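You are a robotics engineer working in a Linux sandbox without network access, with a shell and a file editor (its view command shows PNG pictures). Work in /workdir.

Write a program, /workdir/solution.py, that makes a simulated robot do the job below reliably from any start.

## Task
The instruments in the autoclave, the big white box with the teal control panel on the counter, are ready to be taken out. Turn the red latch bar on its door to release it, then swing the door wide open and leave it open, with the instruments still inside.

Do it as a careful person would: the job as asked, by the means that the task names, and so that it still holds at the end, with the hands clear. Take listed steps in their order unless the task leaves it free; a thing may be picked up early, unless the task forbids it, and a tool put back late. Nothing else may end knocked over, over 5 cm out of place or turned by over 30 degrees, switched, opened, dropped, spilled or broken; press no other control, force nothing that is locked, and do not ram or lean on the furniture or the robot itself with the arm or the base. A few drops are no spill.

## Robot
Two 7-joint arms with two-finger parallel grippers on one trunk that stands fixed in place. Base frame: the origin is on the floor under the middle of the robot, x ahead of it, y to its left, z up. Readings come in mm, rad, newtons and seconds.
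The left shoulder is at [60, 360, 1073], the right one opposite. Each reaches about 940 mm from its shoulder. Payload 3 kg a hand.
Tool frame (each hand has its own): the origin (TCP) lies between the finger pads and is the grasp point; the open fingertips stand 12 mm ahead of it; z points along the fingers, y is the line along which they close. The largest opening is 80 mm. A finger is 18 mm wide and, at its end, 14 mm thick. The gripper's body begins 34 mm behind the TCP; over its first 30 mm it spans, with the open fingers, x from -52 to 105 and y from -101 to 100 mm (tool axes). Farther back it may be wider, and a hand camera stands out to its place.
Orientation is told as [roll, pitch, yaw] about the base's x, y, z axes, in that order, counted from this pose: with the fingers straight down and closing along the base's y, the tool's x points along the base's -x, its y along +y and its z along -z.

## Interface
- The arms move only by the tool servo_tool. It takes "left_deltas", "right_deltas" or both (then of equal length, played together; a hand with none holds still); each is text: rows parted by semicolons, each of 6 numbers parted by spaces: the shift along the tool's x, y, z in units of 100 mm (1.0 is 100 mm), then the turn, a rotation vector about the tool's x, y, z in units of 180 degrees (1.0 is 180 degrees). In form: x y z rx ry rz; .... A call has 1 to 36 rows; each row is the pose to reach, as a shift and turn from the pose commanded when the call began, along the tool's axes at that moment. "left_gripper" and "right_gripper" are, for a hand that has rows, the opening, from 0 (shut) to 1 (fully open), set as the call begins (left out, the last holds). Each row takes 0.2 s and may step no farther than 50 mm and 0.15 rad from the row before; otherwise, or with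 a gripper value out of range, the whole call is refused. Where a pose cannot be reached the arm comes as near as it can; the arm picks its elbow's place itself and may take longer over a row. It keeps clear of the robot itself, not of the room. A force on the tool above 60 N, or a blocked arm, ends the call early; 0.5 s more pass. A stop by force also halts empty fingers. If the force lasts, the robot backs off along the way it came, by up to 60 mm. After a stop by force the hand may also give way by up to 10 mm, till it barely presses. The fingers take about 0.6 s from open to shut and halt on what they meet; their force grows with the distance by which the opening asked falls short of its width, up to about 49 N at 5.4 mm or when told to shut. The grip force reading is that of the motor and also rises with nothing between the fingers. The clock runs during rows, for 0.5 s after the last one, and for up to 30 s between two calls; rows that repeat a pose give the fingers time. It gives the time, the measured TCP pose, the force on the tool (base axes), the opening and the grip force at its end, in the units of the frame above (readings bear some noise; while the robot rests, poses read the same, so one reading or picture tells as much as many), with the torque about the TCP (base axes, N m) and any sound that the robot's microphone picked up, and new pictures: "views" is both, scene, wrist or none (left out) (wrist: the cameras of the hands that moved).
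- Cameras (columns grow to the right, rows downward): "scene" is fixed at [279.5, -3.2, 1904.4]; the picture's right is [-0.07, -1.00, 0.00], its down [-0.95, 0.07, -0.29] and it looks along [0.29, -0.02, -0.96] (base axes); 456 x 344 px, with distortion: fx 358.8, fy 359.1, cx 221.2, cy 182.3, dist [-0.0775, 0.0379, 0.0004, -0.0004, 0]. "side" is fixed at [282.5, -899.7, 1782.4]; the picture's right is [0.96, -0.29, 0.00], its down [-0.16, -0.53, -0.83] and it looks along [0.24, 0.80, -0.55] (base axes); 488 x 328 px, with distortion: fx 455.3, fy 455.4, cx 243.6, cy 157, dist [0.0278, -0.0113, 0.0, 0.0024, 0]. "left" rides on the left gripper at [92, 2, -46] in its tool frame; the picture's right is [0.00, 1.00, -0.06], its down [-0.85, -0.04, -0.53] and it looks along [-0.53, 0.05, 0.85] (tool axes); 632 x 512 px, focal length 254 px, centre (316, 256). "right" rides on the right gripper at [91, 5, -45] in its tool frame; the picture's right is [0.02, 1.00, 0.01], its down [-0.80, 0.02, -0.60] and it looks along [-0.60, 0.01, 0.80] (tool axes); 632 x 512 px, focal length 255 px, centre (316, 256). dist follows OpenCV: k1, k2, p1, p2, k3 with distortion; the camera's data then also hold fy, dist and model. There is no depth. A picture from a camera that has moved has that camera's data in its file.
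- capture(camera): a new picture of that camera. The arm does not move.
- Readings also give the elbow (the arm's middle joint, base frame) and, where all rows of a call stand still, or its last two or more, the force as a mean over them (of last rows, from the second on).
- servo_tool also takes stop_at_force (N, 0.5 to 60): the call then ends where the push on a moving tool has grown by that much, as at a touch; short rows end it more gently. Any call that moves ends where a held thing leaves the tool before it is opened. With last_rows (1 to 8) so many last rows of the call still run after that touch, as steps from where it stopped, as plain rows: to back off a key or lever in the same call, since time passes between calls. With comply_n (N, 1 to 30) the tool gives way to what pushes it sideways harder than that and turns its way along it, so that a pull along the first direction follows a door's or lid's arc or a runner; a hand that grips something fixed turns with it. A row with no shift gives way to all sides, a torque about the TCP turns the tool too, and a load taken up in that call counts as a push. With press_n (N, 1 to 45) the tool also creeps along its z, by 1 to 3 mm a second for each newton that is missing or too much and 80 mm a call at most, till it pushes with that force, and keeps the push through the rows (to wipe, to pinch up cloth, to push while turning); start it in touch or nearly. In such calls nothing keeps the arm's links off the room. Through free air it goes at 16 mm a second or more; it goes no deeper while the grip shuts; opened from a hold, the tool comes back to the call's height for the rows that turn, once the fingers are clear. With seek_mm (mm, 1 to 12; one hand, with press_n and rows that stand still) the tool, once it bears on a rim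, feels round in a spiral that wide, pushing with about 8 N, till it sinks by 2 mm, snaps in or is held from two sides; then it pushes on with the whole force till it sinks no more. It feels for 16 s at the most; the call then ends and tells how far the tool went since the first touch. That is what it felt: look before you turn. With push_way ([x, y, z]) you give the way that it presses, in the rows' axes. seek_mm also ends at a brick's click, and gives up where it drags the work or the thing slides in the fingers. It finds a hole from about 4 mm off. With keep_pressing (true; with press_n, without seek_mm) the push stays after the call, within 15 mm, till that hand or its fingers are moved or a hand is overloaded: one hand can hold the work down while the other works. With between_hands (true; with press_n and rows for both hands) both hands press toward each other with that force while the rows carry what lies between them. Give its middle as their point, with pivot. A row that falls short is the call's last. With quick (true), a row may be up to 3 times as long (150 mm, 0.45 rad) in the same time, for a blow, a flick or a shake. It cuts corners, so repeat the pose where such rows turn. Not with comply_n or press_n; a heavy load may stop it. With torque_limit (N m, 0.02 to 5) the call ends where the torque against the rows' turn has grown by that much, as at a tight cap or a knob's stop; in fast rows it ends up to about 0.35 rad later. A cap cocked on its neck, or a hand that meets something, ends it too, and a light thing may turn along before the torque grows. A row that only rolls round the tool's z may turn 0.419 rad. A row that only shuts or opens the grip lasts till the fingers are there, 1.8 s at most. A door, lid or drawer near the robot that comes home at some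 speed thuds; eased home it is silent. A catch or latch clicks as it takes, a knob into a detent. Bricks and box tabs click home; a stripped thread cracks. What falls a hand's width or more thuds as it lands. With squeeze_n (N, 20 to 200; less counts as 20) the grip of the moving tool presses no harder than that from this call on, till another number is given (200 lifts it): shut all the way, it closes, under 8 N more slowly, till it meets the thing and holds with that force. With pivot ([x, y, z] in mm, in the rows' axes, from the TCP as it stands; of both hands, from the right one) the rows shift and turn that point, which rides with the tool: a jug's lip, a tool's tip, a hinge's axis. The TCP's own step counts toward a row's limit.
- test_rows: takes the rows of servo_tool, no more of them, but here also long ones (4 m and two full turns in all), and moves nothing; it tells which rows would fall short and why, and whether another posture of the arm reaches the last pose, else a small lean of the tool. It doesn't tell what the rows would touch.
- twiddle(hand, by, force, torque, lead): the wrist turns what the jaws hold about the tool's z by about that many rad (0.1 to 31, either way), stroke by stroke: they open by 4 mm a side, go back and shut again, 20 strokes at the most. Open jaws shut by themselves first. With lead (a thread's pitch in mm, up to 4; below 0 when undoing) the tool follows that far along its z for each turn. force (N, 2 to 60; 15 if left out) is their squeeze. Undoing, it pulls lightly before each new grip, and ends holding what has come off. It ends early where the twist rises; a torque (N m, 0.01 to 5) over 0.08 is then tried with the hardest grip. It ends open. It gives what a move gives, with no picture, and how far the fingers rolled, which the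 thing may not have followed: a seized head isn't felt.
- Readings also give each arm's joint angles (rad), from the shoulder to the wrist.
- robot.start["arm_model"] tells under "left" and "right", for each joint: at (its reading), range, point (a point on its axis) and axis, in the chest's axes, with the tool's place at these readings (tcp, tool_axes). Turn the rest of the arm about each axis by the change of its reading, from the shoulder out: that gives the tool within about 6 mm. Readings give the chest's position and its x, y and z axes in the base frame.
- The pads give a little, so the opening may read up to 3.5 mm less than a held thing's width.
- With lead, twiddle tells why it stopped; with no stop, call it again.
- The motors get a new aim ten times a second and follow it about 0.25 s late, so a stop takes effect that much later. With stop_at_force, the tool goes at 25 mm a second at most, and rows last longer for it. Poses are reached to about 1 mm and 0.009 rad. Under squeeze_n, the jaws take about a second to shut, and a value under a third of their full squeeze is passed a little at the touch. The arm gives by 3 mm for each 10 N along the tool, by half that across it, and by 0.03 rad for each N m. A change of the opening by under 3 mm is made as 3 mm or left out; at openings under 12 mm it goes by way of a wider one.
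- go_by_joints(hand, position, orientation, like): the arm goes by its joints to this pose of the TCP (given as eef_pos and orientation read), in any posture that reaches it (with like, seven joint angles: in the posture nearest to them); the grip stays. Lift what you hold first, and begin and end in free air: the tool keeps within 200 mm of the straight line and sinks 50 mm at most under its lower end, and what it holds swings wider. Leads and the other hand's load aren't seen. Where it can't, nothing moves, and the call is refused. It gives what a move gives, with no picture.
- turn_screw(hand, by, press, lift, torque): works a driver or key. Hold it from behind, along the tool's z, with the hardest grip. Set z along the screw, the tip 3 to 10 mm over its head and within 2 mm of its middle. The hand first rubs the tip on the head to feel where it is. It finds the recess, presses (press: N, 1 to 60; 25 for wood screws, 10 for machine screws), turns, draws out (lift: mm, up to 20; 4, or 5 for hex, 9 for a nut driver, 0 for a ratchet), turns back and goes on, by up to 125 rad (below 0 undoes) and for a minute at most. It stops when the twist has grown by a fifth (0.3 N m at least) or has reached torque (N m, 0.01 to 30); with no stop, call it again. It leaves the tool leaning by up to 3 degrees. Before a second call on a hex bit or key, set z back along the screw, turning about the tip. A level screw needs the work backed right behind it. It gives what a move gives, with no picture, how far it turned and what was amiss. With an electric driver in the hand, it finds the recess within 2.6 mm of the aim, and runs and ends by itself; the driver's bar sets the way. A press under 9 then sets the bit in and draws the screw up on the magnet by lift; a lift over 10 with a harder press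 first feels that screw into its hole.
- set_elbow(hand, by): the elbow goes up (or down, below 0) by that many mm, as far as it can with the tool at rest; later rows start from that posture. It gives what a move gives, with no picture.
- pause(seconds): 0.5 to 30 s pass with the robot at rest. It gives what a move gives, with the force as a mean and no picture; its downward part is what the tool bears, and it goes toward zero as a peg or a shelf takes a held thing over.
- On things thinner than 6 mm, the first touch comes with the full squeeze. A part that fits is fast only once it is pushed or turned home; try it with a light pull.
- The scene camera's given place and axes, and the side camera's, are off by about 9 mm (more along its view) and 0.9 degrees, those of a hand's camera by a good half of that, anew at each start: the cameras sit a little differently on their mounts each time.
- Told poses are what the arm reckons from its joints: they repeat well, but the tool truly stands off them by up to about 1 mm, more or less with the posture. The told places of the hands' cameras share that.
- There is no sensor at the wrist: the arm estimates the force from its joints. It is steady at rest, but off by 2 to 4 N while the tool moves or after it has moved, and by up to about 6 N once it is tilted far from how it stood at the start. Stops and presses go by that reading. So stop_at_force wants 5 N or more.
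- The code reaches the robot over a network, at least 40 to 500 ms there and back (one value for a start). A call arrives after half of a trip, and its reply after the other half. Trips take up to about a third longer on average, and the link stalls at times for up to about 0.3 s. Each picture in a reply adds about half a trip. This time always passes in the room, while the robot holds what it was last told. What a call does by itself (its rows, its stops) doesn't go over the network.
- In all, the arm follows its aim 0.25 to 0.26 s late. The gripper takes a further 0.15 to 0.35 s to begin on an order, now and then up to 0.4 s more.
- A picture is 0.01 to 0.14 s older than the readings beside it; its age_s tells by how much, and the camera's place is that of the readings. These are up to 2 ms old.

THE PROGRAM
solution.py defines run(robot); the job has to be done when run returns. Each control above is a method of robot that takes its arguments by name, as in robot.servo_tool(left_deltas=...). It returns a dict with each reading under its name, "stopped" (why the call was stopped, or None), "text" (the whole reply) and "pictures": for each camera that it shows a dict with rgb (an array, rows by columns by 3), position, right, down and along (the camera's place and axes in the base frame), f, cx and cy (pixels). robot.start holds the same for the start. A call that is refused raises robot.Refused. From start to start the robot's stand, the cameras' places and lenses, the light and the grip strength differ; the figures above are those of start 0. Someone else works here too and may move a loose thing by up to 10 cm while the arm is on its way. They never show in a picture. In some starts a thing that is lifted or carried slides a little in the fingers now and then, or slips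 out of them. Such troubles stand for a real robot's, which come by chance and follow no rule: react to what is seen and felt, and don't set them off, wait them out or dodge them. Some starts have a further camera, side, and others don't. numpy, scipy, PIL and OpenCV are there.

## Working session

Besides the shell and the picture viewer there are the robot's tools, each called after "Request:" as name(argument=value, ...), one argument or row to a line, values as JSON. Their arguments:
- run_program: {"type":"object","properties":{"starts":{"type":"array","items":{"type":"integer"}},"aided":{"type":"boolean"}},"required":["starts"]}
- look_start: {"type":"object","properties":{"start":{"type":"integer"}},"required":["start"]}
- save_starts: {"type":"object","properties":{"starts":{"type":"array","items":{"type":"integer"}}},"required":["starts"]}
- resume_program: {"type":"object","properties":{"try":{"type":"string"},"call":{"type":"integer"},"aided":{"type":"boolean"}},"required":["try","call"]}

Start 0 reads:
time_s: 0.0
left_eef_pos: [616.8, 257.3, 1237.9]
left_orientation: [0.0, -0.002, 0.0]
left_ft_force: [0.0, 0.0, 0.0]
left_wrist_torque: [0.0, 0.0, 0.0]
left_finger_gap: 80.0
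left_grip_force: 0.0
left_joint angles: [0.117, 0.023, 0.066, 1.613, -0.002, 1.506, 0.183]
left_elbow: [147.9, 343.8, 1386.9]
right_eef_pos: [523.2, -279.6, 1287.7]
right_orientation: [0.0, 0.0, 0.0]
right_ft_force: [0.0, 0.0, 0.0]
right_wrist_torque: [0.0, 0.0, 0.0]
right_finger_gap: 80.0
right_grip_force: 0.1
right_joint angles: [0.079, -0.253, 0.079, 1.789, 0.019, 1.606, 0.155]
right_elbow: [60.0, -353.0, 1400.0]
chest position: [-0.1, 0.0, 1073.0]
chest axes: [[1.0, 0.0, 0.0], [0.0, 1.0, 0.0], [0.0, 0.0, 1.0]]
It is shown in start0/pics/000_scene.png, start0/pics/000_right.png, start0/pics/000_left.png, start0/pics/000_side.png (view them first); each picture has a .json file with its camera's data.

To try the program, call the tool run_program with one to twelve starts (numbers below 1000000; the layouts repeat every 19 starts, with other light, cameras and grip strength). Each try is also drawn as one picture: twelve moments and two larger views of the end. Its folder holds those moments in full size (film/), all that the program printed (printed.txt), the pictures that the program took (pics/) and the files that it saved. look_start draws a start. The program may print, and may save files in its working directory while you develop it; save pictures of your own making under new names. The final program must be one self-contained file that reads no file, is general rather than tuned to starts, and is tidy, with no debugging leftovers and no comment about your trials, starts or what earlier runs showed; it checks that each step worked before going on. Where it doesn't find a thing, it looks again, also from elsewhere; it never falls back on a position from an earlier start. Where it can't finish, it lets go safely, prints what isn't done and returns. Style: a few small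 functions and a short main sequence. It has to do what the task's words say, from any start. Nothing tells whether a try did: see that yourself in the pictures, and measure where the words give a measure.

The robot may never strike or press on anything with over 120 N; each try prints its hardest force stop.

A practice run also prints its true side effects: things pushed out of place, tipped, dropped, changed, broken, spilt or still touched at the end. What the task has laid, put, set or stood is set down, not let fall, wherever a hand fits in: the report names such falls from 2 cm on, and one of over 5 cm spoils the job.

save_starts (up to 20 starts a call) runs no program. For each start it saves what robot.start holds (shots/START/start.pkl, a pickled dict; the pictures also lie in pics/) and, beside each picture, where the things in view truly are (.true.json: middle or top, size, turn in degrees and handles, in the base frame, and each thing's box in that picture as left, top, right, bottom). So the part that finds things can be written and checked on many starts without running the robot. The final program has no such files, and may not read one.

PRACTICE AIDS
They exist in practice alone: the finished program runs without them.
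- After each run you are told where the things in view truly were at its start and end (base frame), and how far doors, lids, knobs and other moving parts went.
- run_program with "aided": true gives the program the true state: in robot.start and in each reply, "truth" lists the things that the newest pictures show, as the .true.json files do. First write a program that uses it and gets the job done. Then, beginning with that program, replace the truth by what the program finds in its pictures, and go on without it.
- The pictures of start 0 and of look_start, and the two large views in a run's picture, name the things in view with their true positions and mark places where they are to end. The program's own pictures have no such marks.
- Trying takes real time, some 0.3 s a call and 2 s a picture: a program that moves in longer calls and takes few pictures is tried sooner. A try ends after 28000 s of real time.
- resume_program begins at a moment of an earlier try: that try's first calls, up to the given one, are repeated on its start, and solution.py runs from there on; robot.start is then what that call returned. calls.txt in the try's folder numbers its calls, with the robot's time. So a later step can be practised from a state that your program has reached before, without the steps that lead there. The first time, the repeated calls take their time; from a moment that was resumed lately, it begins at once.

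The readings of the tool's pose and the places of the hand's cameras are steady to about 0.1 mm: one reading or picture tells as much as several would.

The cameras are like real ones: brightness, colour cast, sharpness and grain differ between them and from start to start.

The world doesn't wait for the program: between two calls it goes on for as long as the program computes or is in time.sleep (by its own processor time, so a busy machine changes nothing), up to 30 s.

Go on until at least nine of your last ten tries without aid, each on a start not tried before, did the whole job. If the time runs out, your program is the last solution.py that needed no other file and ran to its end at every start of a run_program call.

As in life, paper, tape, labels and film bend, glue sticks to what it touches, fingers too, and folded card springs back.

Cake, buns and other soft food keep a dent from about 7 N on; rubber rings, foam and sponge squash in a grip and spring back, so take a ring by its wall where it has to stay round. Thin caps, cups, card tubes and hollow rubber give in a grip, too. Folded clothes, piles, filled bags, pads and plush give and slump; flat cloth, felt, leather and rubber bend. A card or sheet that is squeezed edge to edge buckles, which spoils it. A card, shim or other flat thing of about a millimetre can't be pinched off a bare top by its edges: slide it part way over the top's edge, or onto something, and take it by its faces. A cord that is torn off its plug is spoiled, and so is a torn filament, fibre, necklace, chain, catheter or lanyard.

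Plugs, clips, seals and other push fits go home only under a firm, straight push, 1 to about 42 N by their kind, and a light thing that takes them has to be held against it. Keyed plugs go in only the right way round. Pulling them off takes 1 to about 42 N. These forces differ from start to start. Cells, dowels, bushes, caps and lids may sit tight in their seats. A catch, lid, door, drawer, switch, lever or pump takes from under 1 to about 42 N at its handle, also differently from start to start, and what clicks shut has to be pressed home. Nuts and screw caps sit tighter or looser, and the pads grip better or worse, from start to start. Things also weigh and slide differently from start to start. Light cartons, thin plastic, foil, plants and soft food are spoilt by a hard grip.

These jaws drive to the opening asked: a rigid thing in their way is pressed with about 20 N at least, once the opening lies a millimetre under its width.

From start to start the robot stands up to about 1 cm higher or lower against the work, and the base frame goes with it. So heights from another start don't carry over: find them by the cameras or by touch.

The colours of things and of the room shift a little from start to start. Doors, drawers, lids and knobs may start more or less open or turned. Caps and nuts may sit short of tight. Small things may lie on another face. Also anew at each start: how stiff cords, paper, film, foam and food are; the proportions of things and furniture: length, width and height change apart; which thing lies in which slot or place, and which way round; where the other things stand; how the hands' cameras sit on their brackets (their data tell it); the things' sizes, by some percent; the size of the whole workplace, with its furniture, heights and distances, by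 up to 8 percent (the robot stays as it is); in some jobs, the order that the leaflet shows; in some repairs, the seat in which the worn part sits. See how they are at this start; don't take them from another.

```bash
cd /workdir; ls -laR . | head -50; cat start0/pics/*.json
```

```text
.:
total 16
drwxr-xr-x  4 agent agent 4096 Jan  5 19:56 .
drwxr-xr-x 22 root  root  4096 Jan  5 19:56 ..
drwxr-xr-x  2 agent agent 4096 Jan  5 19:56 pics
drwxr-xr-x  3 agent agent 4096 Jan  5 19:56 start0

./pics:
total 8
drwxr-xr-x 2 agent agent 4096 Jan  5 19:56 .
drwxr-xr-x 4 agent agent 4096 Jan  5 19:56 ..

./start0:
total 12
drwxr-xr-x 3 agent agent 4096 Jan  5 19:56 .
drwxr-xr-x 4 agent agent 4096 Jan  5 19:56 ..
drwxr-xr-x 2 agent agent 4096 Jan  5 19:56 pics

./start0/pics:
total 1400
drwxr-xr-x 2 agent agent   4096 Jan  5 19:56 .
drwxr-xr-x 3 agent agent   4096 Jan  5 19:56 ..
-rw-r--r-- 1 agent agent    197 Jan  1  1970 000_left.json
-rw-r--r-- 1 agent agent 449514 Jan  1  1970 000_left.png
-rw-r--r-- 1 agent agent    198 Jan  1  1970 000_right.json
-rw-r--r-- 1 agent agent 468158 Jan  1  1970 000_right.png
-rw-r--r-- 1 agent agent    274 Jan  1  1970 000_scene.json
-rw-r--r-- 1 agent agent 242401 Jan  1  1970 000_scene.png
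-rw-r--r-- 1 agent agent    270 Jan  1  1970 000_side.json
-rw-r--r-- 1 agent agent 240309 Jan  1  1970 000_side.png
{"position": [525.7, 257.2, 1284.0], "right": [-0.0002, 0.9979, 0.0644], "down": [0.8494, -0.0339, 0.5266], "along": [0.5277, 0.0549, -0.8477], "f": 253.5, "cx": 316.0, "cy": 256.0, "age_s": 0.023}{"position": [431.9, -275.2, 1332.1], "right": [-0.0258, 0.9997, -0.0074], "down": [0.7978, 0.0251, 0.6023], "along": [0.6023, 0.0097, -0.7983], "f": 254.7, "cx": 316.0, "cy": 256.0, "age_s": 0.043}{"position": [279.5, -3.2, 1904.4], "right": [-0.0687, -0.9976, 0.0], "down": [-0.9539, 0.0657, -0.2929], "along": [0.2922, -0.0201, -0.9561], "f": 358.8, "cx": 221.2, "cy": 182.3, "fy": 359.1, "dist": [-0.0775, 0.0379, 0.0004, -0.0004, 0], "model": "radial", "age_s": 0.04}{"position": [282.5, -899.7, 1782.4], "right": [0.9573, -0.289, 0.0], "down": [-0.1597, -0.529, -0.8334], "along": [0.2409, 0.7979, -0.5526], "f": 455.3, "cx": 243.6, "cy": 157.0, "fy": 455.4, "dist": [0.0278, -0.0113, 0.0, 0.0024, 0], "model": "radial", "age_s": 0.028}
```

View /workdir/start0/pics/000_scene.png

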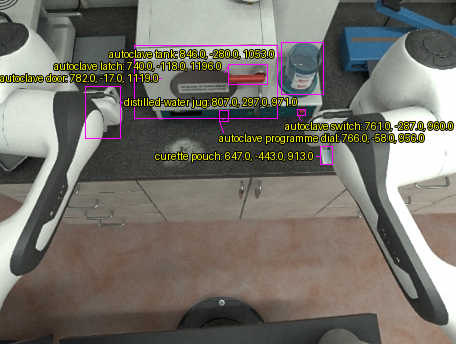

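View /workdir/start0/pics/000_right.png

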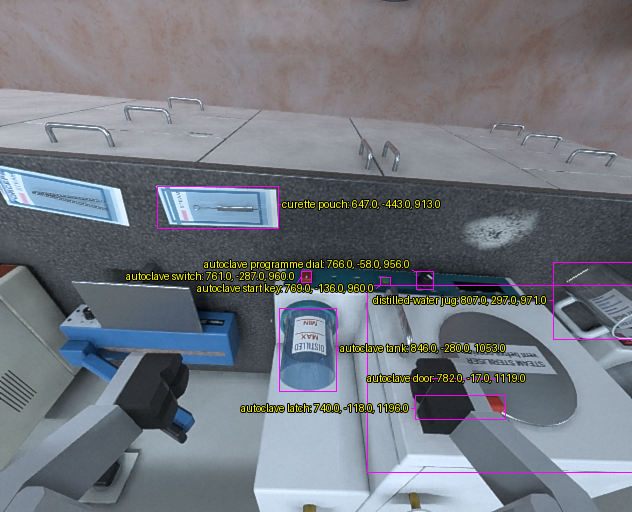

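View /workdir/start0/pics/000_left.png

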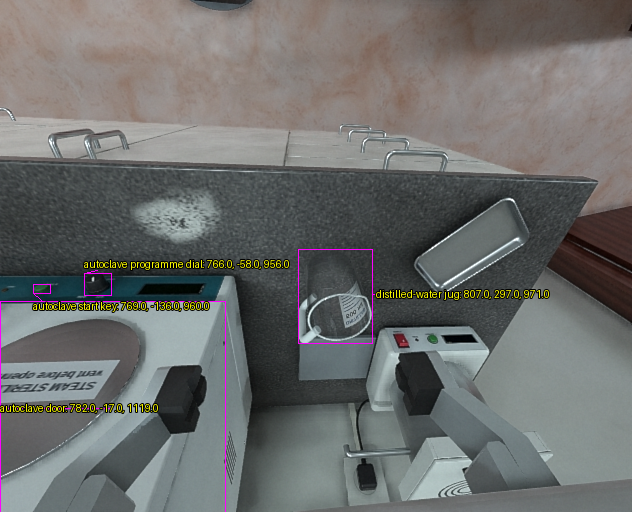

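View /workdir/start0/pics/000_side.png

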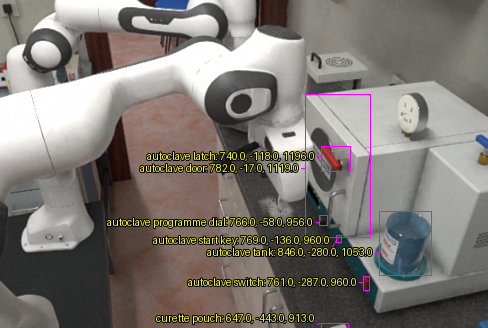

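Request:
save_starts(
  starts=[0,1,2,3,4,5,6,7,8,9,10,11,12,13,14,15,16,17,18],
)

```text
shots/0: start.pkl, pics/000_scene.true.json, pics/000_right.true.json, pics/000_left.true.json, pics/000_side.true.json
shots/1: start.pkl, pics/000_scene.true.json, pics/000_right.true.json, pics/000_left.true.json, pics/000_side.true.json
shots/2: start.pkl, pics/000_scene.true.json, pics/000_right.true.json, pics/000_left.true.json, pics/000_side.true.json
shots/3: start.pkl, pics/000_scene.true.json, pics/000_right.true.json, pics/000_left.true.json, pics/000_side.true.json
shots/4: start.pkl, pics/000_scene.true.json, pics/000_right.true.json, pics/000_left.true.json, pics/000_side.true.json
shots/5: start.pkl, pics/000_scene.true.json, pics/000_right.true.json, pics/000_left.true.json, pics/000_side.true.json
shots/6: start.pkl, pics/000_scene.true.json, pics/000_right.true.json, pics/000_left.true.json, pics/000_side.true.json
shots/7: start.pkl, pics/000_scene.true.json, pics/000_right.true.json, pics/000_left.true.json, pics/000_side.true.json
shots/8: start.pkl, pics/000_scene.true.json, pics/000_right.true.json, pics/000_left.true.json, pics/000_side.true.json
shots/9: start.pkl, pics/000_scene.true.json, pics/000_right.true.json, pics/000_left.true.json, pics/000_side.true.json
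shots/10: start.pkl, pics/000_scene.true.json, pics/000_right.true.json, pics/000_left.true.json, pics/000_side.true.json
shots/11: start.pkl, pics/000_scene.true.json, pics/000_right.true.json, pics/000_left.true.json, pics/000_side.true.json
shots/12: start.pkl, pics/000_scene.true.json, pics/000_right.true.json, pics/000_left.true.json, pics/000_side.true.json
shots/13: start.pkl, pics/000_scene.true.json, pics/000_right.true.json, pics/000_left.true.json, pics/000_side.true.json
shots/14: start.pkl, pics/000_scene.true.json, pics/000_right.true.json, pics/000_left.true.json, pics/000_side.true.json
shots/15: start.pkl, pics/000_scene.true.json, pics/000_right.true.json, pics/000_left.true.json, pics/000_side.true.json
shots/16: start.pkl, pics/000_scene.true.json, pics/000_right.true.json, pics/000_left.true.json, pics/000_side.true.json
shots/17: start.pkl, pics/000_scene.true.json, pics/000_right.true.json, pics/000_left.true.json, pics/000_side.true.json
shots/18: start.pkl, pics/000_scene.true.json, pics/000_right.true.json, pics/000_left.true.json, pics/000_side.true.json
```

```bash
cd /workdir; ls shots/0 shots/0/pics; cat shots/0/pics/000_scene.true.json; echo; cat shots/0/pics/000_side.true.json; echo; python3 -c "
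import pickle
d=pickle.load(open('shots/0/start.pkl','rb'))
for k,v in d.items():
    if k=='pictures':
        for c,p in v.items(): print(c,{a:(b.shape if a=='rgb' else b) for a,b in p.items()})
    else: print(k,':',v)
"; nproc; python3 -c "import cv2,scipy,numpy;print(cv2.__version__,scipy.__version__,numpy.__version__)"
```

```text
shots/0:
pics
start.pkl

shots/0/pics:
000_left.json
000_left.png
000_left.true.json
000_right.json
000_right.png
000_right.true.json
000_scene.json
000_scene.png
000_scene.true.json
000_side.json
000_side.png
000_side.true.json
{"time_s": 0.0, "things": [{"name": "autoclave door", "centre": [782.0, -17.0, 1119.0], "handles": [[726.0, -145.0, 1069.0]], "moves": "turns", "axis": [0.0, 0.0, -1.0], "pivot": [773.0, 143.0, 1000.0], "now": 0.0, "shut_open": [0.0, 100.0], "box": [134, 45, 277, 118]}, {"name": "autoclave latch", "centre": [740.0, -118.0, 1196.0], "handles": [[734.0, -89.0, 1196.0]], "moves": "turns", "axis": [1.0, -0.05, 0.0], "pivot": [761.0, -138.0, 1196.0], "now": -0.0, "shut_open": [0.0, 80.0], "box": [228, 64, 267, 84]}, {"name": "distilled-water jug", "centre": [807.0, 297.0, 971.0], "size": [137.0, 91.0, 124.0], "yaw": 139.0, "tilt": 0, "foot_top_z": [910.0, 1033.0], "handles": [[852.0, 258.0, 980.0]], "box": [85, 86, 120, 138]}, {"name": "autoclave switch", "centre": [761.0, -287.0, 960.0], "handles": [[756.0, -287.0, 969.0]], "moves": "turns", "axis": [0.05, 1.0, 0.0], "pivot": [763.0, -287.0, 961.0], "now": -9.0, "shut_open": [-9.0, 9.0], "box": [297, 109, 305, 115]}, {"name": "autoclave tank", "centre": [846.0, -280.0, 1053.0], "size": [91.0, 91.0, 117.0], "yaw": -93.0, "tilt": 0, "foot_top_z": [995.0, 1111.0], "box": [281, 42, 323, 94]}, {"name": "curette pouch", "centre": [647.0, -443.0, 913.0], "size": [74.0, 202.0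, 6.0], "yaw": 180.0, "tilt": 0, "foot_top_z": [910.0, 916.0], "box": [320, 146, 332, 164]}, {"name": "autoclave start key", "centre": [769.0, -136.0, 960.0], "handles": [[765.0, -136.0, 960.0]], "moves": "slides", "axis": [1.0, -0.05, 0.0], "now": -0.0, "shut_open": [0.0, 3.0]}, {"name": "autoclave programme dial", "centre": [766.0, -58.0, 956.0], "handles": [[761.0, -57.0, 956.0]], "moves": "turns", "axis": [1.0, -0.05, 0.0], "pivot": [776.0, -58.0, 956.0], "now": -30.0, "shut_open": [-30.0, 30.0], "box": [219, 110, 228, 121]}]}
{"time_s": 0.0, "things": [{"name": "autoclave door", "centre": [782.0, -17.0, 1119.0], "handles": [[726.0, -145.0, 1069.0]], "moves": "turns", "axis": [0.0, 0.0, -1.0], "pivot": [773.0, 143.0, 1000.0], "now": 0.0, "shut_open": [0.0, 100.0], "box": [305, 94, 370, 237]}, {"name": "autoclave latch", "centre": [740.0, -118.0, 1196.0], "handles": [[734.0, -89.0, 1196.0]], "moves": "turns", "axis": [1.0, -0.05, 0.0], "pivot": [761.0, -138.0, 1196.0], "now": -0.0, "shut_open": [0.0, 80.0], "box": [321, 146, 350, 171]}, {"name": "distilled-water jug", "centre": [807.0, 297.0, 971.0], "size": [137.0, 91.0, 124.0], "yaw": 139.0, "tilt": 0, "foot_top_z": [910.0, 1033.0], "handles": [[852.0, 258.0, 980.0]]}, {"name": "autoclave switch", "centre": [761.0, -287.0, 960.0], "handles": [[756.0, -287.0, 969.0]], "moves": "turns", "axis": [0.05, 1.0, 0.0], "pivot": [763.0, -287.0, 961.0], "now": -9.0, "shut_open": [-9.0, 9.0], "box": [363, 276, 369, 290]}, {"name": "autoclave tank", "centre": [846.0, -280.0, 1053.0], "size": [91.0, 91.0, 117.0], "yaw": -93.0, "tilt": 0, "foot_top_z": [995.0, 1111.0], "box": [379, 211, 431, 275]}, {"name": "curette pouch", "centre": [647.0, -443.0, 913.0], "size": [74.0, 202.0, 6.0], "yaw": 180.0, "tilt": 0, "foot_top_z": [910.0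, 916.0], "box": [321, 323, 348, 330]}, {"name": "autoclave start key", "centre": [769.0, -136.0, 960.0], "handles": [[765.0, -136.0, 960.0]], "moves": "slides", "axis": [1.0, -0.05, 0.0], "now": -0.0, "shut_open": [0.0, 3.0], "box": [336, 235, 341, 242]}, {"name": "autoclave programme dial", "centre": [766.0, -58.0, 956.0], "handles": [[761.0, -57.0, 956.0]], "moves": "turns", "axis": [1.0, -0.05, 0.0], "pivot": [776.0, -58.0, 956.0], "now": -30.0, "shut_open": [-30.0, 30.0], "box": [319, 215, 327, 225]}]}
stopped : None
text : time_s: 0.0
left_eef_pos: [616.8, 257.3, 1237.9]
left_orientation: [0.0, -0.002, 0.0]
left_ft_force: [0.0, 0.0, 0.0]
left_wrist_torque: [0.0, 0.0, 0.0]
left_finger_gap: 80.0
left_grip_force: 0.0
left_joint angles: [0.117, 0.023, 0.066, 1.613, -0.002, 1.506, 0.183]
left_elbow: [147.9, 343.8, 1386.9]
right_eef_pos: [523.2, -279.6, 1287.7]
right_orientation: [0.0, 0.0, 0.0]
right_ft_force: [0.0, 0.0, 0.0]
right_wrist_torque: [0.0, 0.0, 0.0]
right_finger_gap: 80.0
right_grip_force: 0.1
right_joint angles: [0.079, -0.253, 0.079, 1.789, 0.019, 1.606, 0.155]
right_elbow: [60.0, -353.0, 1400.0]
chest position: [-0.1, 0.0, 1073.0]
chest axes: [[1.0, 0.0, 0.0], [0.0, 1.0, 0.0], [0.0, 0.0, 1.0]]
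time_s : 0.0
left_eef_pos : [616.8, 257.3, 1237.9]
left_orientation : [0.0, -0.002, 0.0]
left_ft_force : [0.0, 0.0, 0.0]
left_wrist_torque : [0.0, 0.0, 0.0]
left_finger_gap : 80.0
left_grip_force : 0.0
left_joint angles : [0.117, 0.023, 0.066, 1.613, -0.002, 1.506, 0.183]
left_elbow : [147.9, 343.8, 1386.9]
right_eef_pos : [523.2, -279.6, 1287.7]
right_orientation : [0.0, 0.0, 0.0]
right_ft_force : [0.0, 0.0, 0.0]
right_wrist_torque : [0.0, 0.0, 0.0]
right_finger_gap : 80.0
right_grip_force : 0.1
right_joint angles : [0.079, -0.253, 0.079, 1.789, 0.019, 1.606, 0.155]
right_elbow : [60.0, -353.0, 1400.0]
chest position : [-0.1, 0.0, 1073.0]
chest axes : [[1.0, 0.0, 0.0], [0.0, 1.0, 0.0], [0.0, 0.0, 1.0]]
scene {'position': array([ 279.5,   -3.2, 1904.4]), 'right': array([-0.0687, -0.9976,  0.    ]), 'down': array([-0.9539,  0.0657, -0.2929]), 'along': array([ 0.2922, -0.0201, -0.9561]), 'f': 358.8, 'cx': 221.2, 'cy': 182.3, 'fy': 359.1, 'dist': array([-0.0775,  0.0379,  0.0004, -0.0004,  0.    ]), 'model': 'radial', 'age_s': 0.04, 'rgb': (344, 456, 3)}
right {'position': array([ 431.9, -275.2, 1332.1]), 'right': array([-0.0258,  0.9997, -0.0074]), 'down': array([0.7978, 0.0251, 0.6023]), 'along': array([ 0.6023,  0.0097, -0.7983]), 'f': 254.7, 'cx': 316.0, 'cy': 256.0, 'age_s': 0.043, 'rgb': (512, 632, 3)}
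left {'position': array([ 525.7,  257.2, 1284. ]), 'right': array([-2.000e-04,  9.979e-01,  6.440e-02]), 'down': array([ 0.8494, -0.0339,  0.5266]), 'along': array([ 0.5277,  0.0549, -0.8477]), 'f': 253.5, 'cx': 316.0, 'cy': 256.0, 'age_s': 0.023, 'rgb': (512, 632, 3)}
side {'position': array([ 282.5, -899.7, 1782.4]), 'right': array([ 0.9573, -0.289 ,  0.    ]), 'down': array([-0.1597, -0.529 , -0.8334]), 'along': array([ 0.2409,  0.7979, -0.5526]), 'f': 455.3, 'cx': 243.6, 'cy': 157.0, 'fy': 455.4, 'dist': array([ 0.0278, -0.0113,  0.    ,  0.0024,  0.    ]), 'model': 'radial', 'age_s': 0.028, 'rgb': (328, 488, 3)}
arm_model : {'left': {'at': [0.11641, 0.02199, 0.06702, 1.61234, -0.00122, 1.50622, 0.18378], 'range': [[-2.86234, 2.86234], [-1.72788, 1.72788], [-2.86234, 2.86234], [0.10472, 3.03687], [-2.86234, 2.86234], [-0.57596, 3.12414], [-3.64774, 2.07694]], 'point': [[60.0, 360.0, 0.0], [60.0, 360.0, 0.0], [66.9, 359.2, 315.9], [148.0, 344.1, 314.1], [530.0, 273.4, 372.0], [530.0, 273.4, 372.0], [616.6, 257.3, 265.1]], 'axis': [[0.0, 0.0, -1.0], [0.1161, 0.9932, 0.0], [-0.0219, 0.0026, -0.9998], [0.1823, 0.9832, -0.0015], [-0.9812, 0.1821, 0.0636], [0.1824, 0.9832, -0.0003], [-0.0009, 0.0005, 1.0]], 'slides': [False, False, False, False, False, False, False], 'tcp': [616.7, 257.3, 165.1], 'tool_axes': [[-1.0, -0.0003, -0.0009], [-0.0003, 1.0, -0.0005], [0.0009, -0.0005, -1.0]]}, 'right': {'at': [0.07802, -0.25255, 0.07889, 1.78914, 0.01937, 1.60518, 0.15533], 'range': [[-2.86234, 2.86234], [-1.72788, 1.72788], [-2.86234, 2.86234], [0.10472, 3.03687], [-2.86234, 2.86234], [-0.57596, 3.12414], [-3.64774, 2.07694]], 'point': [[60.0, -360.0, 0.0], [60.0, -360.0, 0.0], [-18.7, -366.2, 306.0], [60.2, -353.5, 326.5], [436.4, -293.0, 421.8], [436.4, -293.0, 421.8], [523.3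, -279.5, 314.7]], 'axis': [[0.0, 0.0, 1.0], [-0.0779, 0.997, 0.0], [-0.249, -0.0195, 0.9683], [-0.1538, 0.9879, -0.0197], [0.9874, 0.1544, 0.0334], [-0.1544, 0.988, -0.0003], [-0.0008, -0.0004, -1.0]], 'slides': [False, False, False, False, False, False, False], 'tcp': [523.2, -279.5, 214.7], 'tool_axes': [[-1.0, 0.0003, 0.0008], [0.0003, 1.0, -0.0004], [-0.0008, -0.0004, -1.0]]}}
2
4.12.0 1.16.1 2.3.5
```

```bash
cd /workdir; mkdir -p dev; cat > dev/sheet.py <<'E'
import pickle,sys,numpy as np,cv2
from PIL import Image
def sheet(ims,cols,path,scale=1):
    h=max(i.shape[0] for i in ims); w=max(i.shape[1] for i in ims)
    rows=(len(ims)+cols-1)//cols
    S=np.zeros((rows*h,cols*w,3),np.uint8)
    for k,i in enumerate(ims):
        S[k//cols*h:k//cols*h+i.shape[0],k%cols*w:k%cols*w+i.shape[1]]=i
    if scale!=1: S=cv2.resize(S,None,fx=scale,fy=scale,interpolation=cv2.INTER_CUBIC if scale>1 else cv2.INTER_AREA)
    Image.fromarray(S).save(path)
if __name__=='__main__':
    for cam in ['scene','side','right','left']:
        ims=[]
        for s in range(19):
            d=pickle.load(open(f'shots/{s}/start.pkl','rb'))
            if cam in d['pictures']:
                im=d['pictures'][cam]['rgb'].copy(); cv2.putText(im,str(s),(5,25),0,0.9,(255,255,0),2); ims.append(im)
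        print(cam,len(ims),[i.shape for i in ims][:5])
        sheet(ims[:12],4,f'dev/{cam}_a.png'); 
        if ims[12:]: sheet(ims[12:],4,f'dev/{cam}_b.png')
E
python3 dev/sheet.py
```

```text
scene 19 [(344, 456, 3), (344, 456, 3), (344, 456, 3), (344, 456, 3), (344, 456, 3)]
side 19 [(328, 488, 3), (328, 488, 3), (328, 488, 3), (328, 488, 3), (328, 488, 3)]
right 19 [(512, 632, 3), (512, 632, 3), (512, 632, 3), (512, 632, 3), (512, 632, 3)]
left 19 [(512, 632, 3), (512, 632, 3), (512, 632, 3), (512, 632, 3), (512, 632, 3)]
```

View /workdir/dev/scene_a.png

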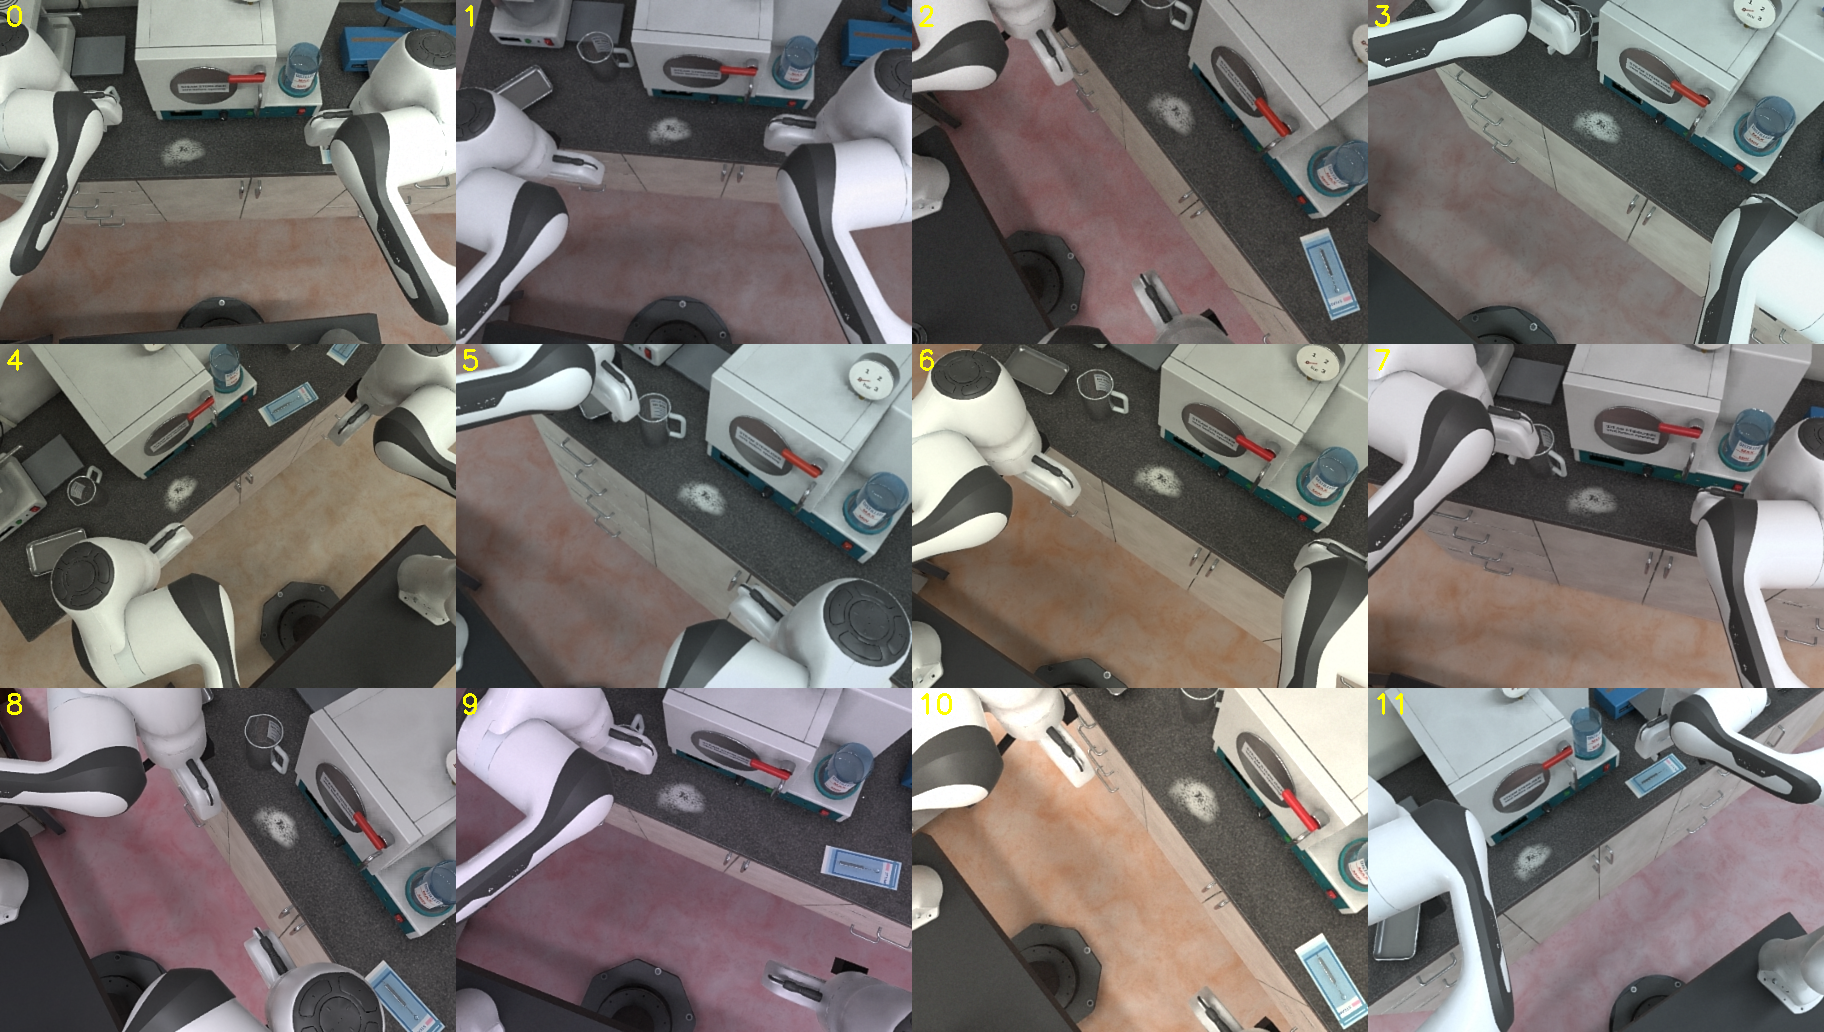

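View /workdir/dev/side_a.png

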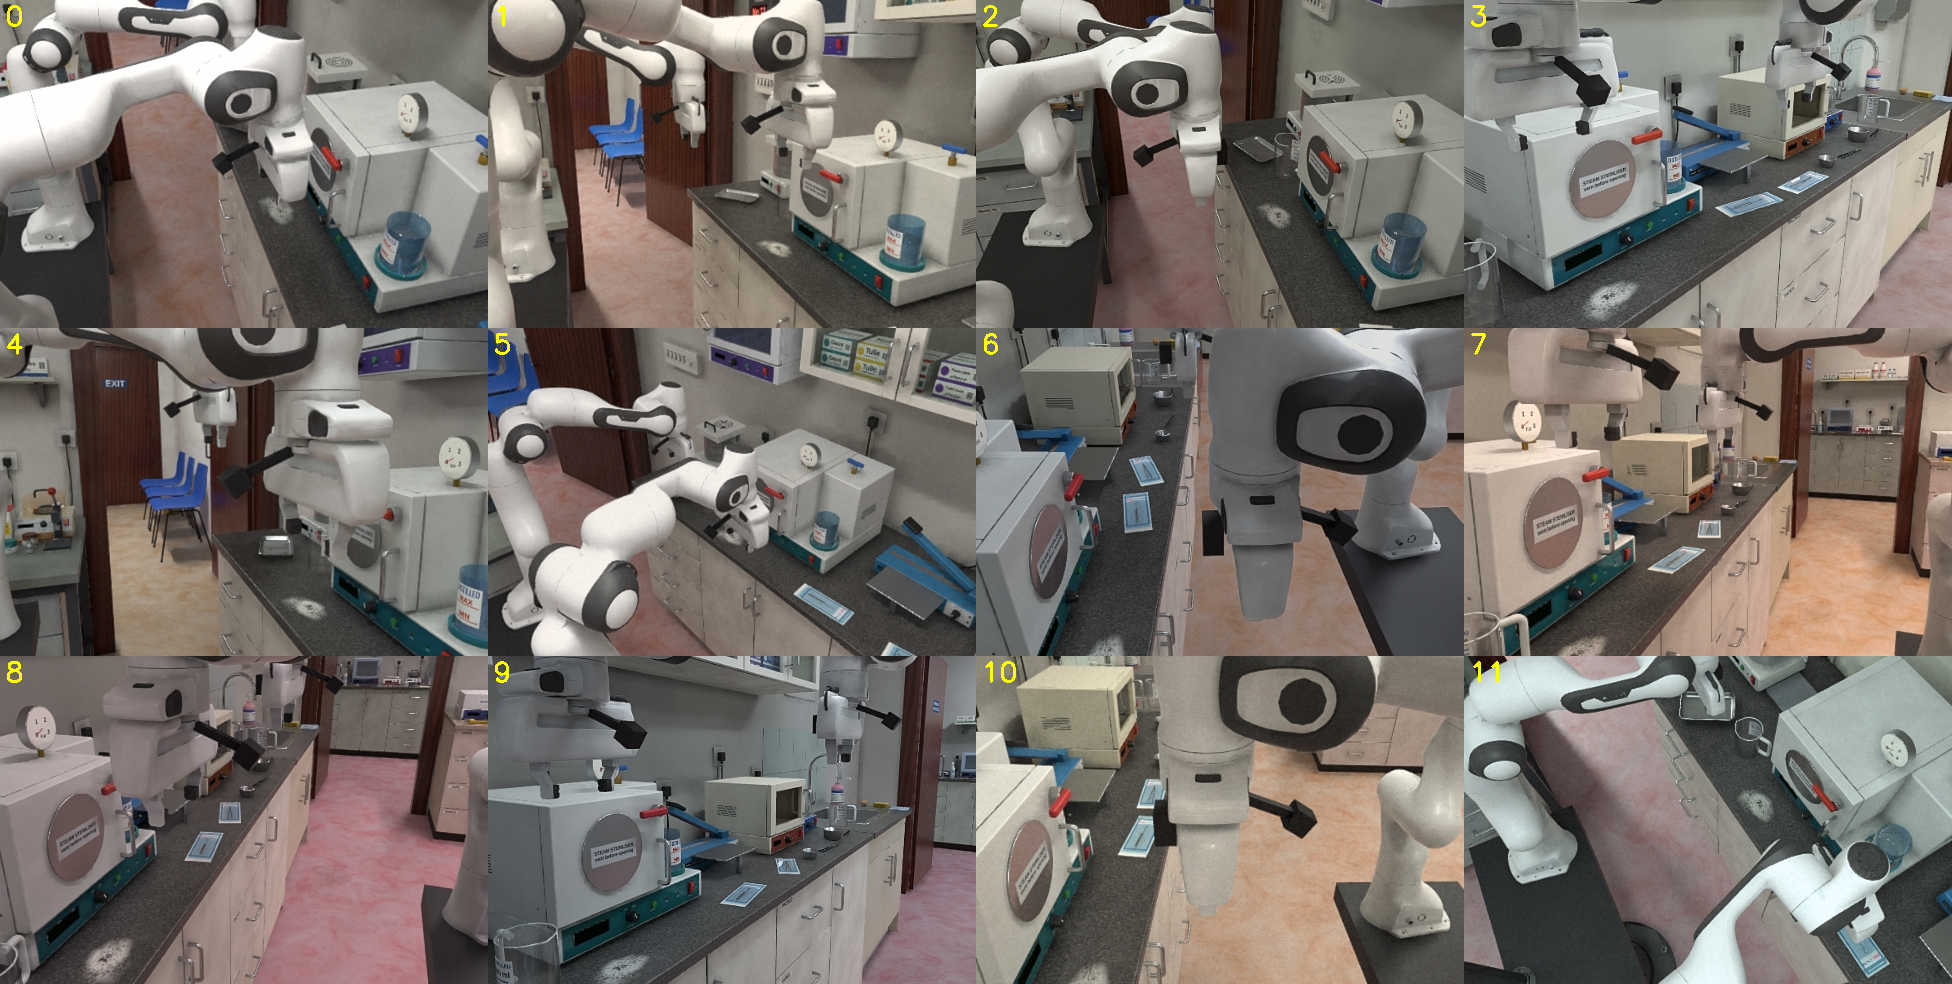

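```bash
cd /workdir; cat > dev/truth.py <<'E'
import json,glob,pickle,numpy as np
def truth(s):
    T={}
    for f in glob.glob(f'/workdir/shots/{s}/pics/*.true.json'):
        for t in json.load(open(f))['things']: T[t['name']]=t
    return T
if __name__=='__main__':
  import sys
  for s in (map(int,sys.argv[1:]) if sys.argv[1:] else range(19)):
    T=truth(s); d=T['autoclave door']; l=T['autoclave latch']
    st=pickle.load(open(f'shots/{s}/start.pkl','rb'))
    print(s,'door',d['centre'],'h',d['handles'],'piv',d['pivot'],d['axis'],d['now'],d['shut_open'])
    print('   latch',l['centre'],'h',l['handles'],'piv',l['pivot'],l['axis'],l['now'],l['shut_open'])
    print('   L',st['left_eef_pos'],'R',st['right_eef_pos'],[ (n,t['centre']) for n,t in T.items() if not n.startswith('autoclave')])
E
python3 dev/truth.py
```

```text
0 door [782.0, -17.0, 1119.0] h [[726.0, -145.0, 1069.0]] piv [773.0, 143.0, 1000.0] [0.0, 0.0, -1.0] 0.0 [0.0, 100.0]
   latch [740.0, -118.0, 1196.0] h [[734.0, -89.0, 1196.0]] piv [761.0, -138.0, 1196.0] [1.0, -0.05, 0.0] -0.0 [0.0, 80.0]
   L [616.8, 257.3, 1237.9] R [523.2, -279.6, 1287.7] [('distilled-water jug', [807.0, 297.0, 971.0]), ('curette pouch', [647.0, -443.0, 913.0])]
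1 door [827.0, 37.0, 991.0] h [[791.0, -81.0, 947.0]] piv [804.0, 177.0, 885.0] [0.0, 0.0, -1.0] 0.0 [0.0, 100.0]
   latch [800.0, -56.0, 1059.0] h [[792.0, -31.0, 1059.0]] piv [821.0, -71.0, 1059.0] [1.0, 0.07, 0.0] -0.0 [0.0, 80.0]
   L [518.1, 258.4, 1107.0] R [607.3, -195.3, 1162.3] [('curette pouch', [767.0, -387.0, 808.0]), ('steam vent valve', [1045.0, -164.0, 1135.0]), ('distilled-water jug', [881.0, 289.0, 864.0])]
2 door [836.0, 47.0, 1114.0] h [[798.0, -85.0, 1064.0]] piv [808.0, 202.0, 996.0] [0.0, 0.0, -1.0] 0.0 [0.0, 100.0]
   latch [808.0, -57.0, 1190.0] h [[799.0, -30.0, 1190.0]] piv [831.0, -74.0, 1190.0] [1.0, 0.08, 0.0] -0.0 [0.0, 80.0]
   L [516.6, 278.2, 1210.9] R [461.0, -245.7, 1291.4] [('distilled-water jug', [836.0, 337.0, 973.0])]
3 door [804.0, 21.0, 997.0] h [[760.0, -97.0, 952.0]] piv [789.0, 163.0, 890.0] [0.0, 0.0, -1.0] 0.0 [0.0, 100.0]
   latch [771.0, -72.0, 1066.0] h [[765.0, -46.0, 1066.0]] piv [791.0, -89.0, 1066.0] [1.0, 0.01, 0.0] -0.0 [0.0, 80.0]
   L [648.8, 208.8, 1154.6] R [595.6, -331.0, 1121.1] [('curette pouch', [745.0, -397.0, 812.0]), ('distilled-water jug', [858.0, 255.0, 868.0]), ('steam vent valve', [1012.0, -197.0, 1143.0]), ('forceps pouch', [712.0, -629.0, 812.0])]
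4 door [838.0, -67.0, 1019.0] h [[787.0, -180.0, 974.0]] piv [833.0, 75.0, 913.0] [0.0, 0.0, -1.0] 0.0 [0.0, 100.0]
   latch [799.0, -156.0, 1088.0] h [[794.0, -131.0, 1088.0]] piv [817.0, -175.0, 1088.0] [1.0, -0.06, 0.0] -0.0 [0.0, 80.0]
   L [578.4, 153.5, 1202.6] R [527.1, -371.6, 1137.9] [('curette pouch', [728.0, -411.0, 835.0])]
5 door [831.0, 87.0, 1039.0] h [[799.0, -37.0, 993.0]] piv [801.0, 230.0, 930.0] [0.0, 0.0, -1.0] 0.0 [0.0, 100.0]
   latch [807.0, -11.0, 1110.0] h [[798.0, 15.0, 1110.0]] piv [829.0, -26.0, 1110.0] [0.99, 0.11, 0.0] -0.0 [0.0, 80.0]
   L [610.7, 328.1, 1158.6] R [505.2, -197.0, 1182.1] [('distilled-water jug', [770.0, 342.0, 906.0]), ('clean instrument tray', [734.0, 576.0, 856.0]), ('ultraviolet cabinet timer', [942.0, 435.0, 1422.0]), ('curette pouch', [772.0, -301.0, 850.0]), ('ultraviolet cabinet switch', [965.0, 270.0, 1426.0]), ('distiller switch', [901.0, 540.0, 891.0])]
6 door [788.0, -8.0, 1015.0] h [[737.0, -122.0, 970.0]] piv [782.0, 134.0, 909.0] [0.0, 0.0, -1.0] 0.0 [0.0, 100.0]
   latch [749.0, -98.0, 1083.0] h [[745.0, -72.0, 1083.0]] piv [768.0, -116.0, 1083.0] [1.0, -0.06, 0.0] -0.0 [0.0, 80.0]
   L [475.2, 202.9, 1129.0] R [548.2, -313.4, 1188.6] [('curette pouch', [695.0, -386.0, 831.0]), ('distilled-water jug', [789.0, 282.0, 881.0])]
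7 door [815.0, 14.0, 1109.0] h [[770.0, -117.0, 1060.0]] piv [795.0, 171.0, 991.0] [0.0, 0.0, -1.0] 0.0 [0.0, 100.0]
   latch [781.0, -89.0, 1186.0] h [[773.0, -61.0, 1186.0]] piv [803.0, -108.0, 1186.0] [1.0, 0.03, 0.0] -0.0 [0.0, 80.0]
   L [571.0, 230.5, 1295.5] R [556.0, -222.9, 1243.2] [('distilled-water jug', [767.0, 233.0, 964.0]), ('curette pouch', [734.0, -389.0, 905.0])]
8 door [810.0, 50.0, 1019.0] h [[768.0, -71.0, 973.0]] piv [791.0, 194.0, 910.0] [0.0, 0.0, -1.0] 0.0 [0.0, 100.0]
   latch [779.0, -45.0, 1089.0] h [[772.0, -19.0, 1089.0]] piv [799.0, -62.0, 1089.0] [1.0, 0.03, 0.0] -0.0 [0.0, 80.0]
   L [534.6, 185.2, 1160.9] R [491.6, -199.3, 1201.6] [('distilled-water jug', [777.0, 276.0, 886.0])]
9 door [817.0, -18.0, 994.0] h [[768.0, -130.0, 951.0]] piv [810.0, 122.0, 890.0] [0.0, 0.0, -1.0] 0.0 [0.0, 100.0]
   latch [780.0, -106.0, 1062.0] h [[775.0, -81.0, 1062.0]] piv [798.0, -124.0, 1062.0] [1.0, -0.05, 0.0] -0.0 [0.0, 80.0]
   L [675.4, 177.8, 1144.4] R [450.2, -270.2, 1173.4] [('distilled-water jug', [791.0, 206.0, 868.0]), ('clean instrument tray', [797.0, 441.0, 819.0])]
10 door [868.0, -63.0, 1129.0] h [[809.0, -189.0, 1079.0]] piv [865.0, 97.0, 1010.0] [0.0, 0.0, -1.0] 0.0 [0.0, 100.0]
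   latch [824.0, -162.0, 1206.0] h [[819.0, -134.0, 1206.0]] piv [844.0, -183.0, 1206.0] [1.0, -0.07, 0.0] -0.0 [0.0, 80.0]
   L [563.0, 175.3, 1294.9] R [491.0, -347.8, 1263.3] [('curette pouch', [728.0, -485.0, 923.0])]
11 door [814.0, 66.0, 1102.0] h [[777.0, -67.0, 1052.0]] piv [785.0, 221.0, 984.0] [0.0, 0.0, -1.0] 0.0 [0.0, 100.0]
   latch [786.0, -38.0, 1178.0] h [[777.0, -11.0, 1178.0]] piv [809.0, -56.0, 1178.0] [1.0, 0.09, 0.0] -0.0 [0.0, 80.0]
   L [606.0, 308.9, 1303.2] R [643.7, -257.6, 1214.8] [('curette pouch', [750.0, -343.0, 898.0]), ('distilled-water jug', [782.0, 317.0, 954.0]), ('steam vent valve', [1062.0, -155.0, 1263.0])]
12 door [852.0, 10.0, 1133.0] h [[808.0, -122.0, 1083.0]] piv [831.0, 168.0, 1014.0] [0.0, 0.0, -1.0] 0.0 [0.0, 100.0]
   latch [819.0, -94.0, 1210.0] h [[811.0, -66.0, 1210.0]] piv [841.0, -113.0, 1210.0] [1.0, 0.04, 0.0] -0.0 [0.0, 80.0]
   L [497.5, 158.1, 1225.2] R [471.4, -243.2, 1257.9] [('distilled-water jug', [837.0, 301.0, 986.0])]
13 door [793.0, 13.0, 1129.0] h [[754.0, -122.0, 1079.0]] piv [765.0, 170.0, 1010.0] [0.0, 0.0, -1.0] 0.0 [0.0, 100.0]
   latch [764.0, -93.0, 1206.0] h [[755.0, -65.0, 1206.0]] piv [787.0, -111.0, 1206.0] [1.0, 0.08, 0.0] -0.0 [0.0, 80.0]
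   L [470.4, 119.5, 1228.9] R [491.4, -250.7, 1222.0] [('distilled-water jug', [739.0, 290.0, 981.0])]
14 door [851.0, -11.0, 993.0] h [[806.0, -126.0, 949.0]] piv [838.0, 130.0, 888.0] [0.0, 0.0, -1.0] 0.0 [0.0, 100.0]
   latch [817.0, -101.0, 1062.0] h [[811.0, -76.0, 1062.0]] piv [836.0, -119.0, 1062.0] [1.0, -0.01, 0.0] -0.0 [0.0, 80.0]
   L [642.2, 278.3, 1134.4] R [607.7, -297.8, 1136.5] [('distilled-water jug', [813.0, 183.0, 864.0]), ('curette pouch', [796.0, -423.0, 811.0]), ('clean instrument tray', [801.0, 475.0, 816.0])]
15 door [830.0, 49.0, 994.0] h [[793.0, -70.0, 949.0]] piv [808.0, 189.0, 888.0] [0.0, 0.0, -1.0] 0.0 [0.0, 100.0]
   latch [803.0, -45.0, 1063.0] h [[795.0, -20.0, 1063.0]] piv [823.0, -61.0, 1063.0] [1.0, 0.06, 0.0] -0.0 [0.0, 80.0]
   L [537.2, 209.3, 1165.7] R [606.4, -247.6, 1155.8] [('curette pouch', [759.0, -335.0, 810.0]), ('distilled-water jug', [817.0, 298.0, 861.0])]
16 door [789.0, 50.0, 1019.0] h [[754.0, -72.0, 974.0]] piv [762.0, 193.0, 911.0] [0.0, 0.0, -1.0] 0.0 [0.0, 100.0]
   latch [763.0, -46.0, 1089.0] h [[754.0, -21.0, 1089.0]] piv [784.0, -62.0, 1089.0] [1.0, 0.08, 0.0] -0.0 [0.0, 80.0]
   L [624.0, 284.0, 1129.0] R [532.4, -239.3, 1174.7] [('distilled-water jug', [823.0, 273.0, 888.0]), ('ultraviolet cabinet timer', [905.0, 400.0, 1404.0]), ('distiller switch', [869.0, 494.0, 873.0]), ('ultraviolet cabinet switch', [924.0, 235.0, 1407.0]), ('curette pouch', [756.0, -344.0, 832.0]), ('clean instrument tray', [674.0, 591.0, 837.0]), ('distiller start key', [865.0, 555.0, 872.0])]
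17 door [834.0, 55.0, 1091.0] h [[795.0, -76.0, 1042.0]] piv [808.0, 209.0, 975.0] [0.0, 0.0, -1.0] 0.0 [0.0, 100.0]
   latch [805.0, -48.0, 1167.0] h [[796.0, -21.0, 1167.0]] piv [827.0, -65.0, 1167.0] [1.0, 0.07, 0.0] -0.0 [0.0, 80.0]
   L [542.6, 282.9, 1229.9] R [601.1, -275.8, 1210.3] [('distilled-water jug', [768.0, 296.0, 946.0]), ('curette pouch', [776.0, -347.0, 890.0])]
18 door [787.0, 32.0, 1139.0] h [[750.0, -105.0, 1089.0]] piv [756.0, 191.0, 1019.0] [0.0, 0.0, -1.0] 0.0 [0.0, 100.0]
   latch [760.0, -75.0, 1218.0] h [[750.0, -47.0, 1218.0]] piv [783.0, -93.0, 1218.0] [1.0, 0.1, 0.0] -0.0 [0.0, 80.0]
   L [612.1, 247.0, 1280.3] R [553.8, -216.6, 1260.9] [('distilled-water jug', [743.0, 311.0, 991.0]), ('curette pouch', [768.0, -430.0, 931.0])]
```

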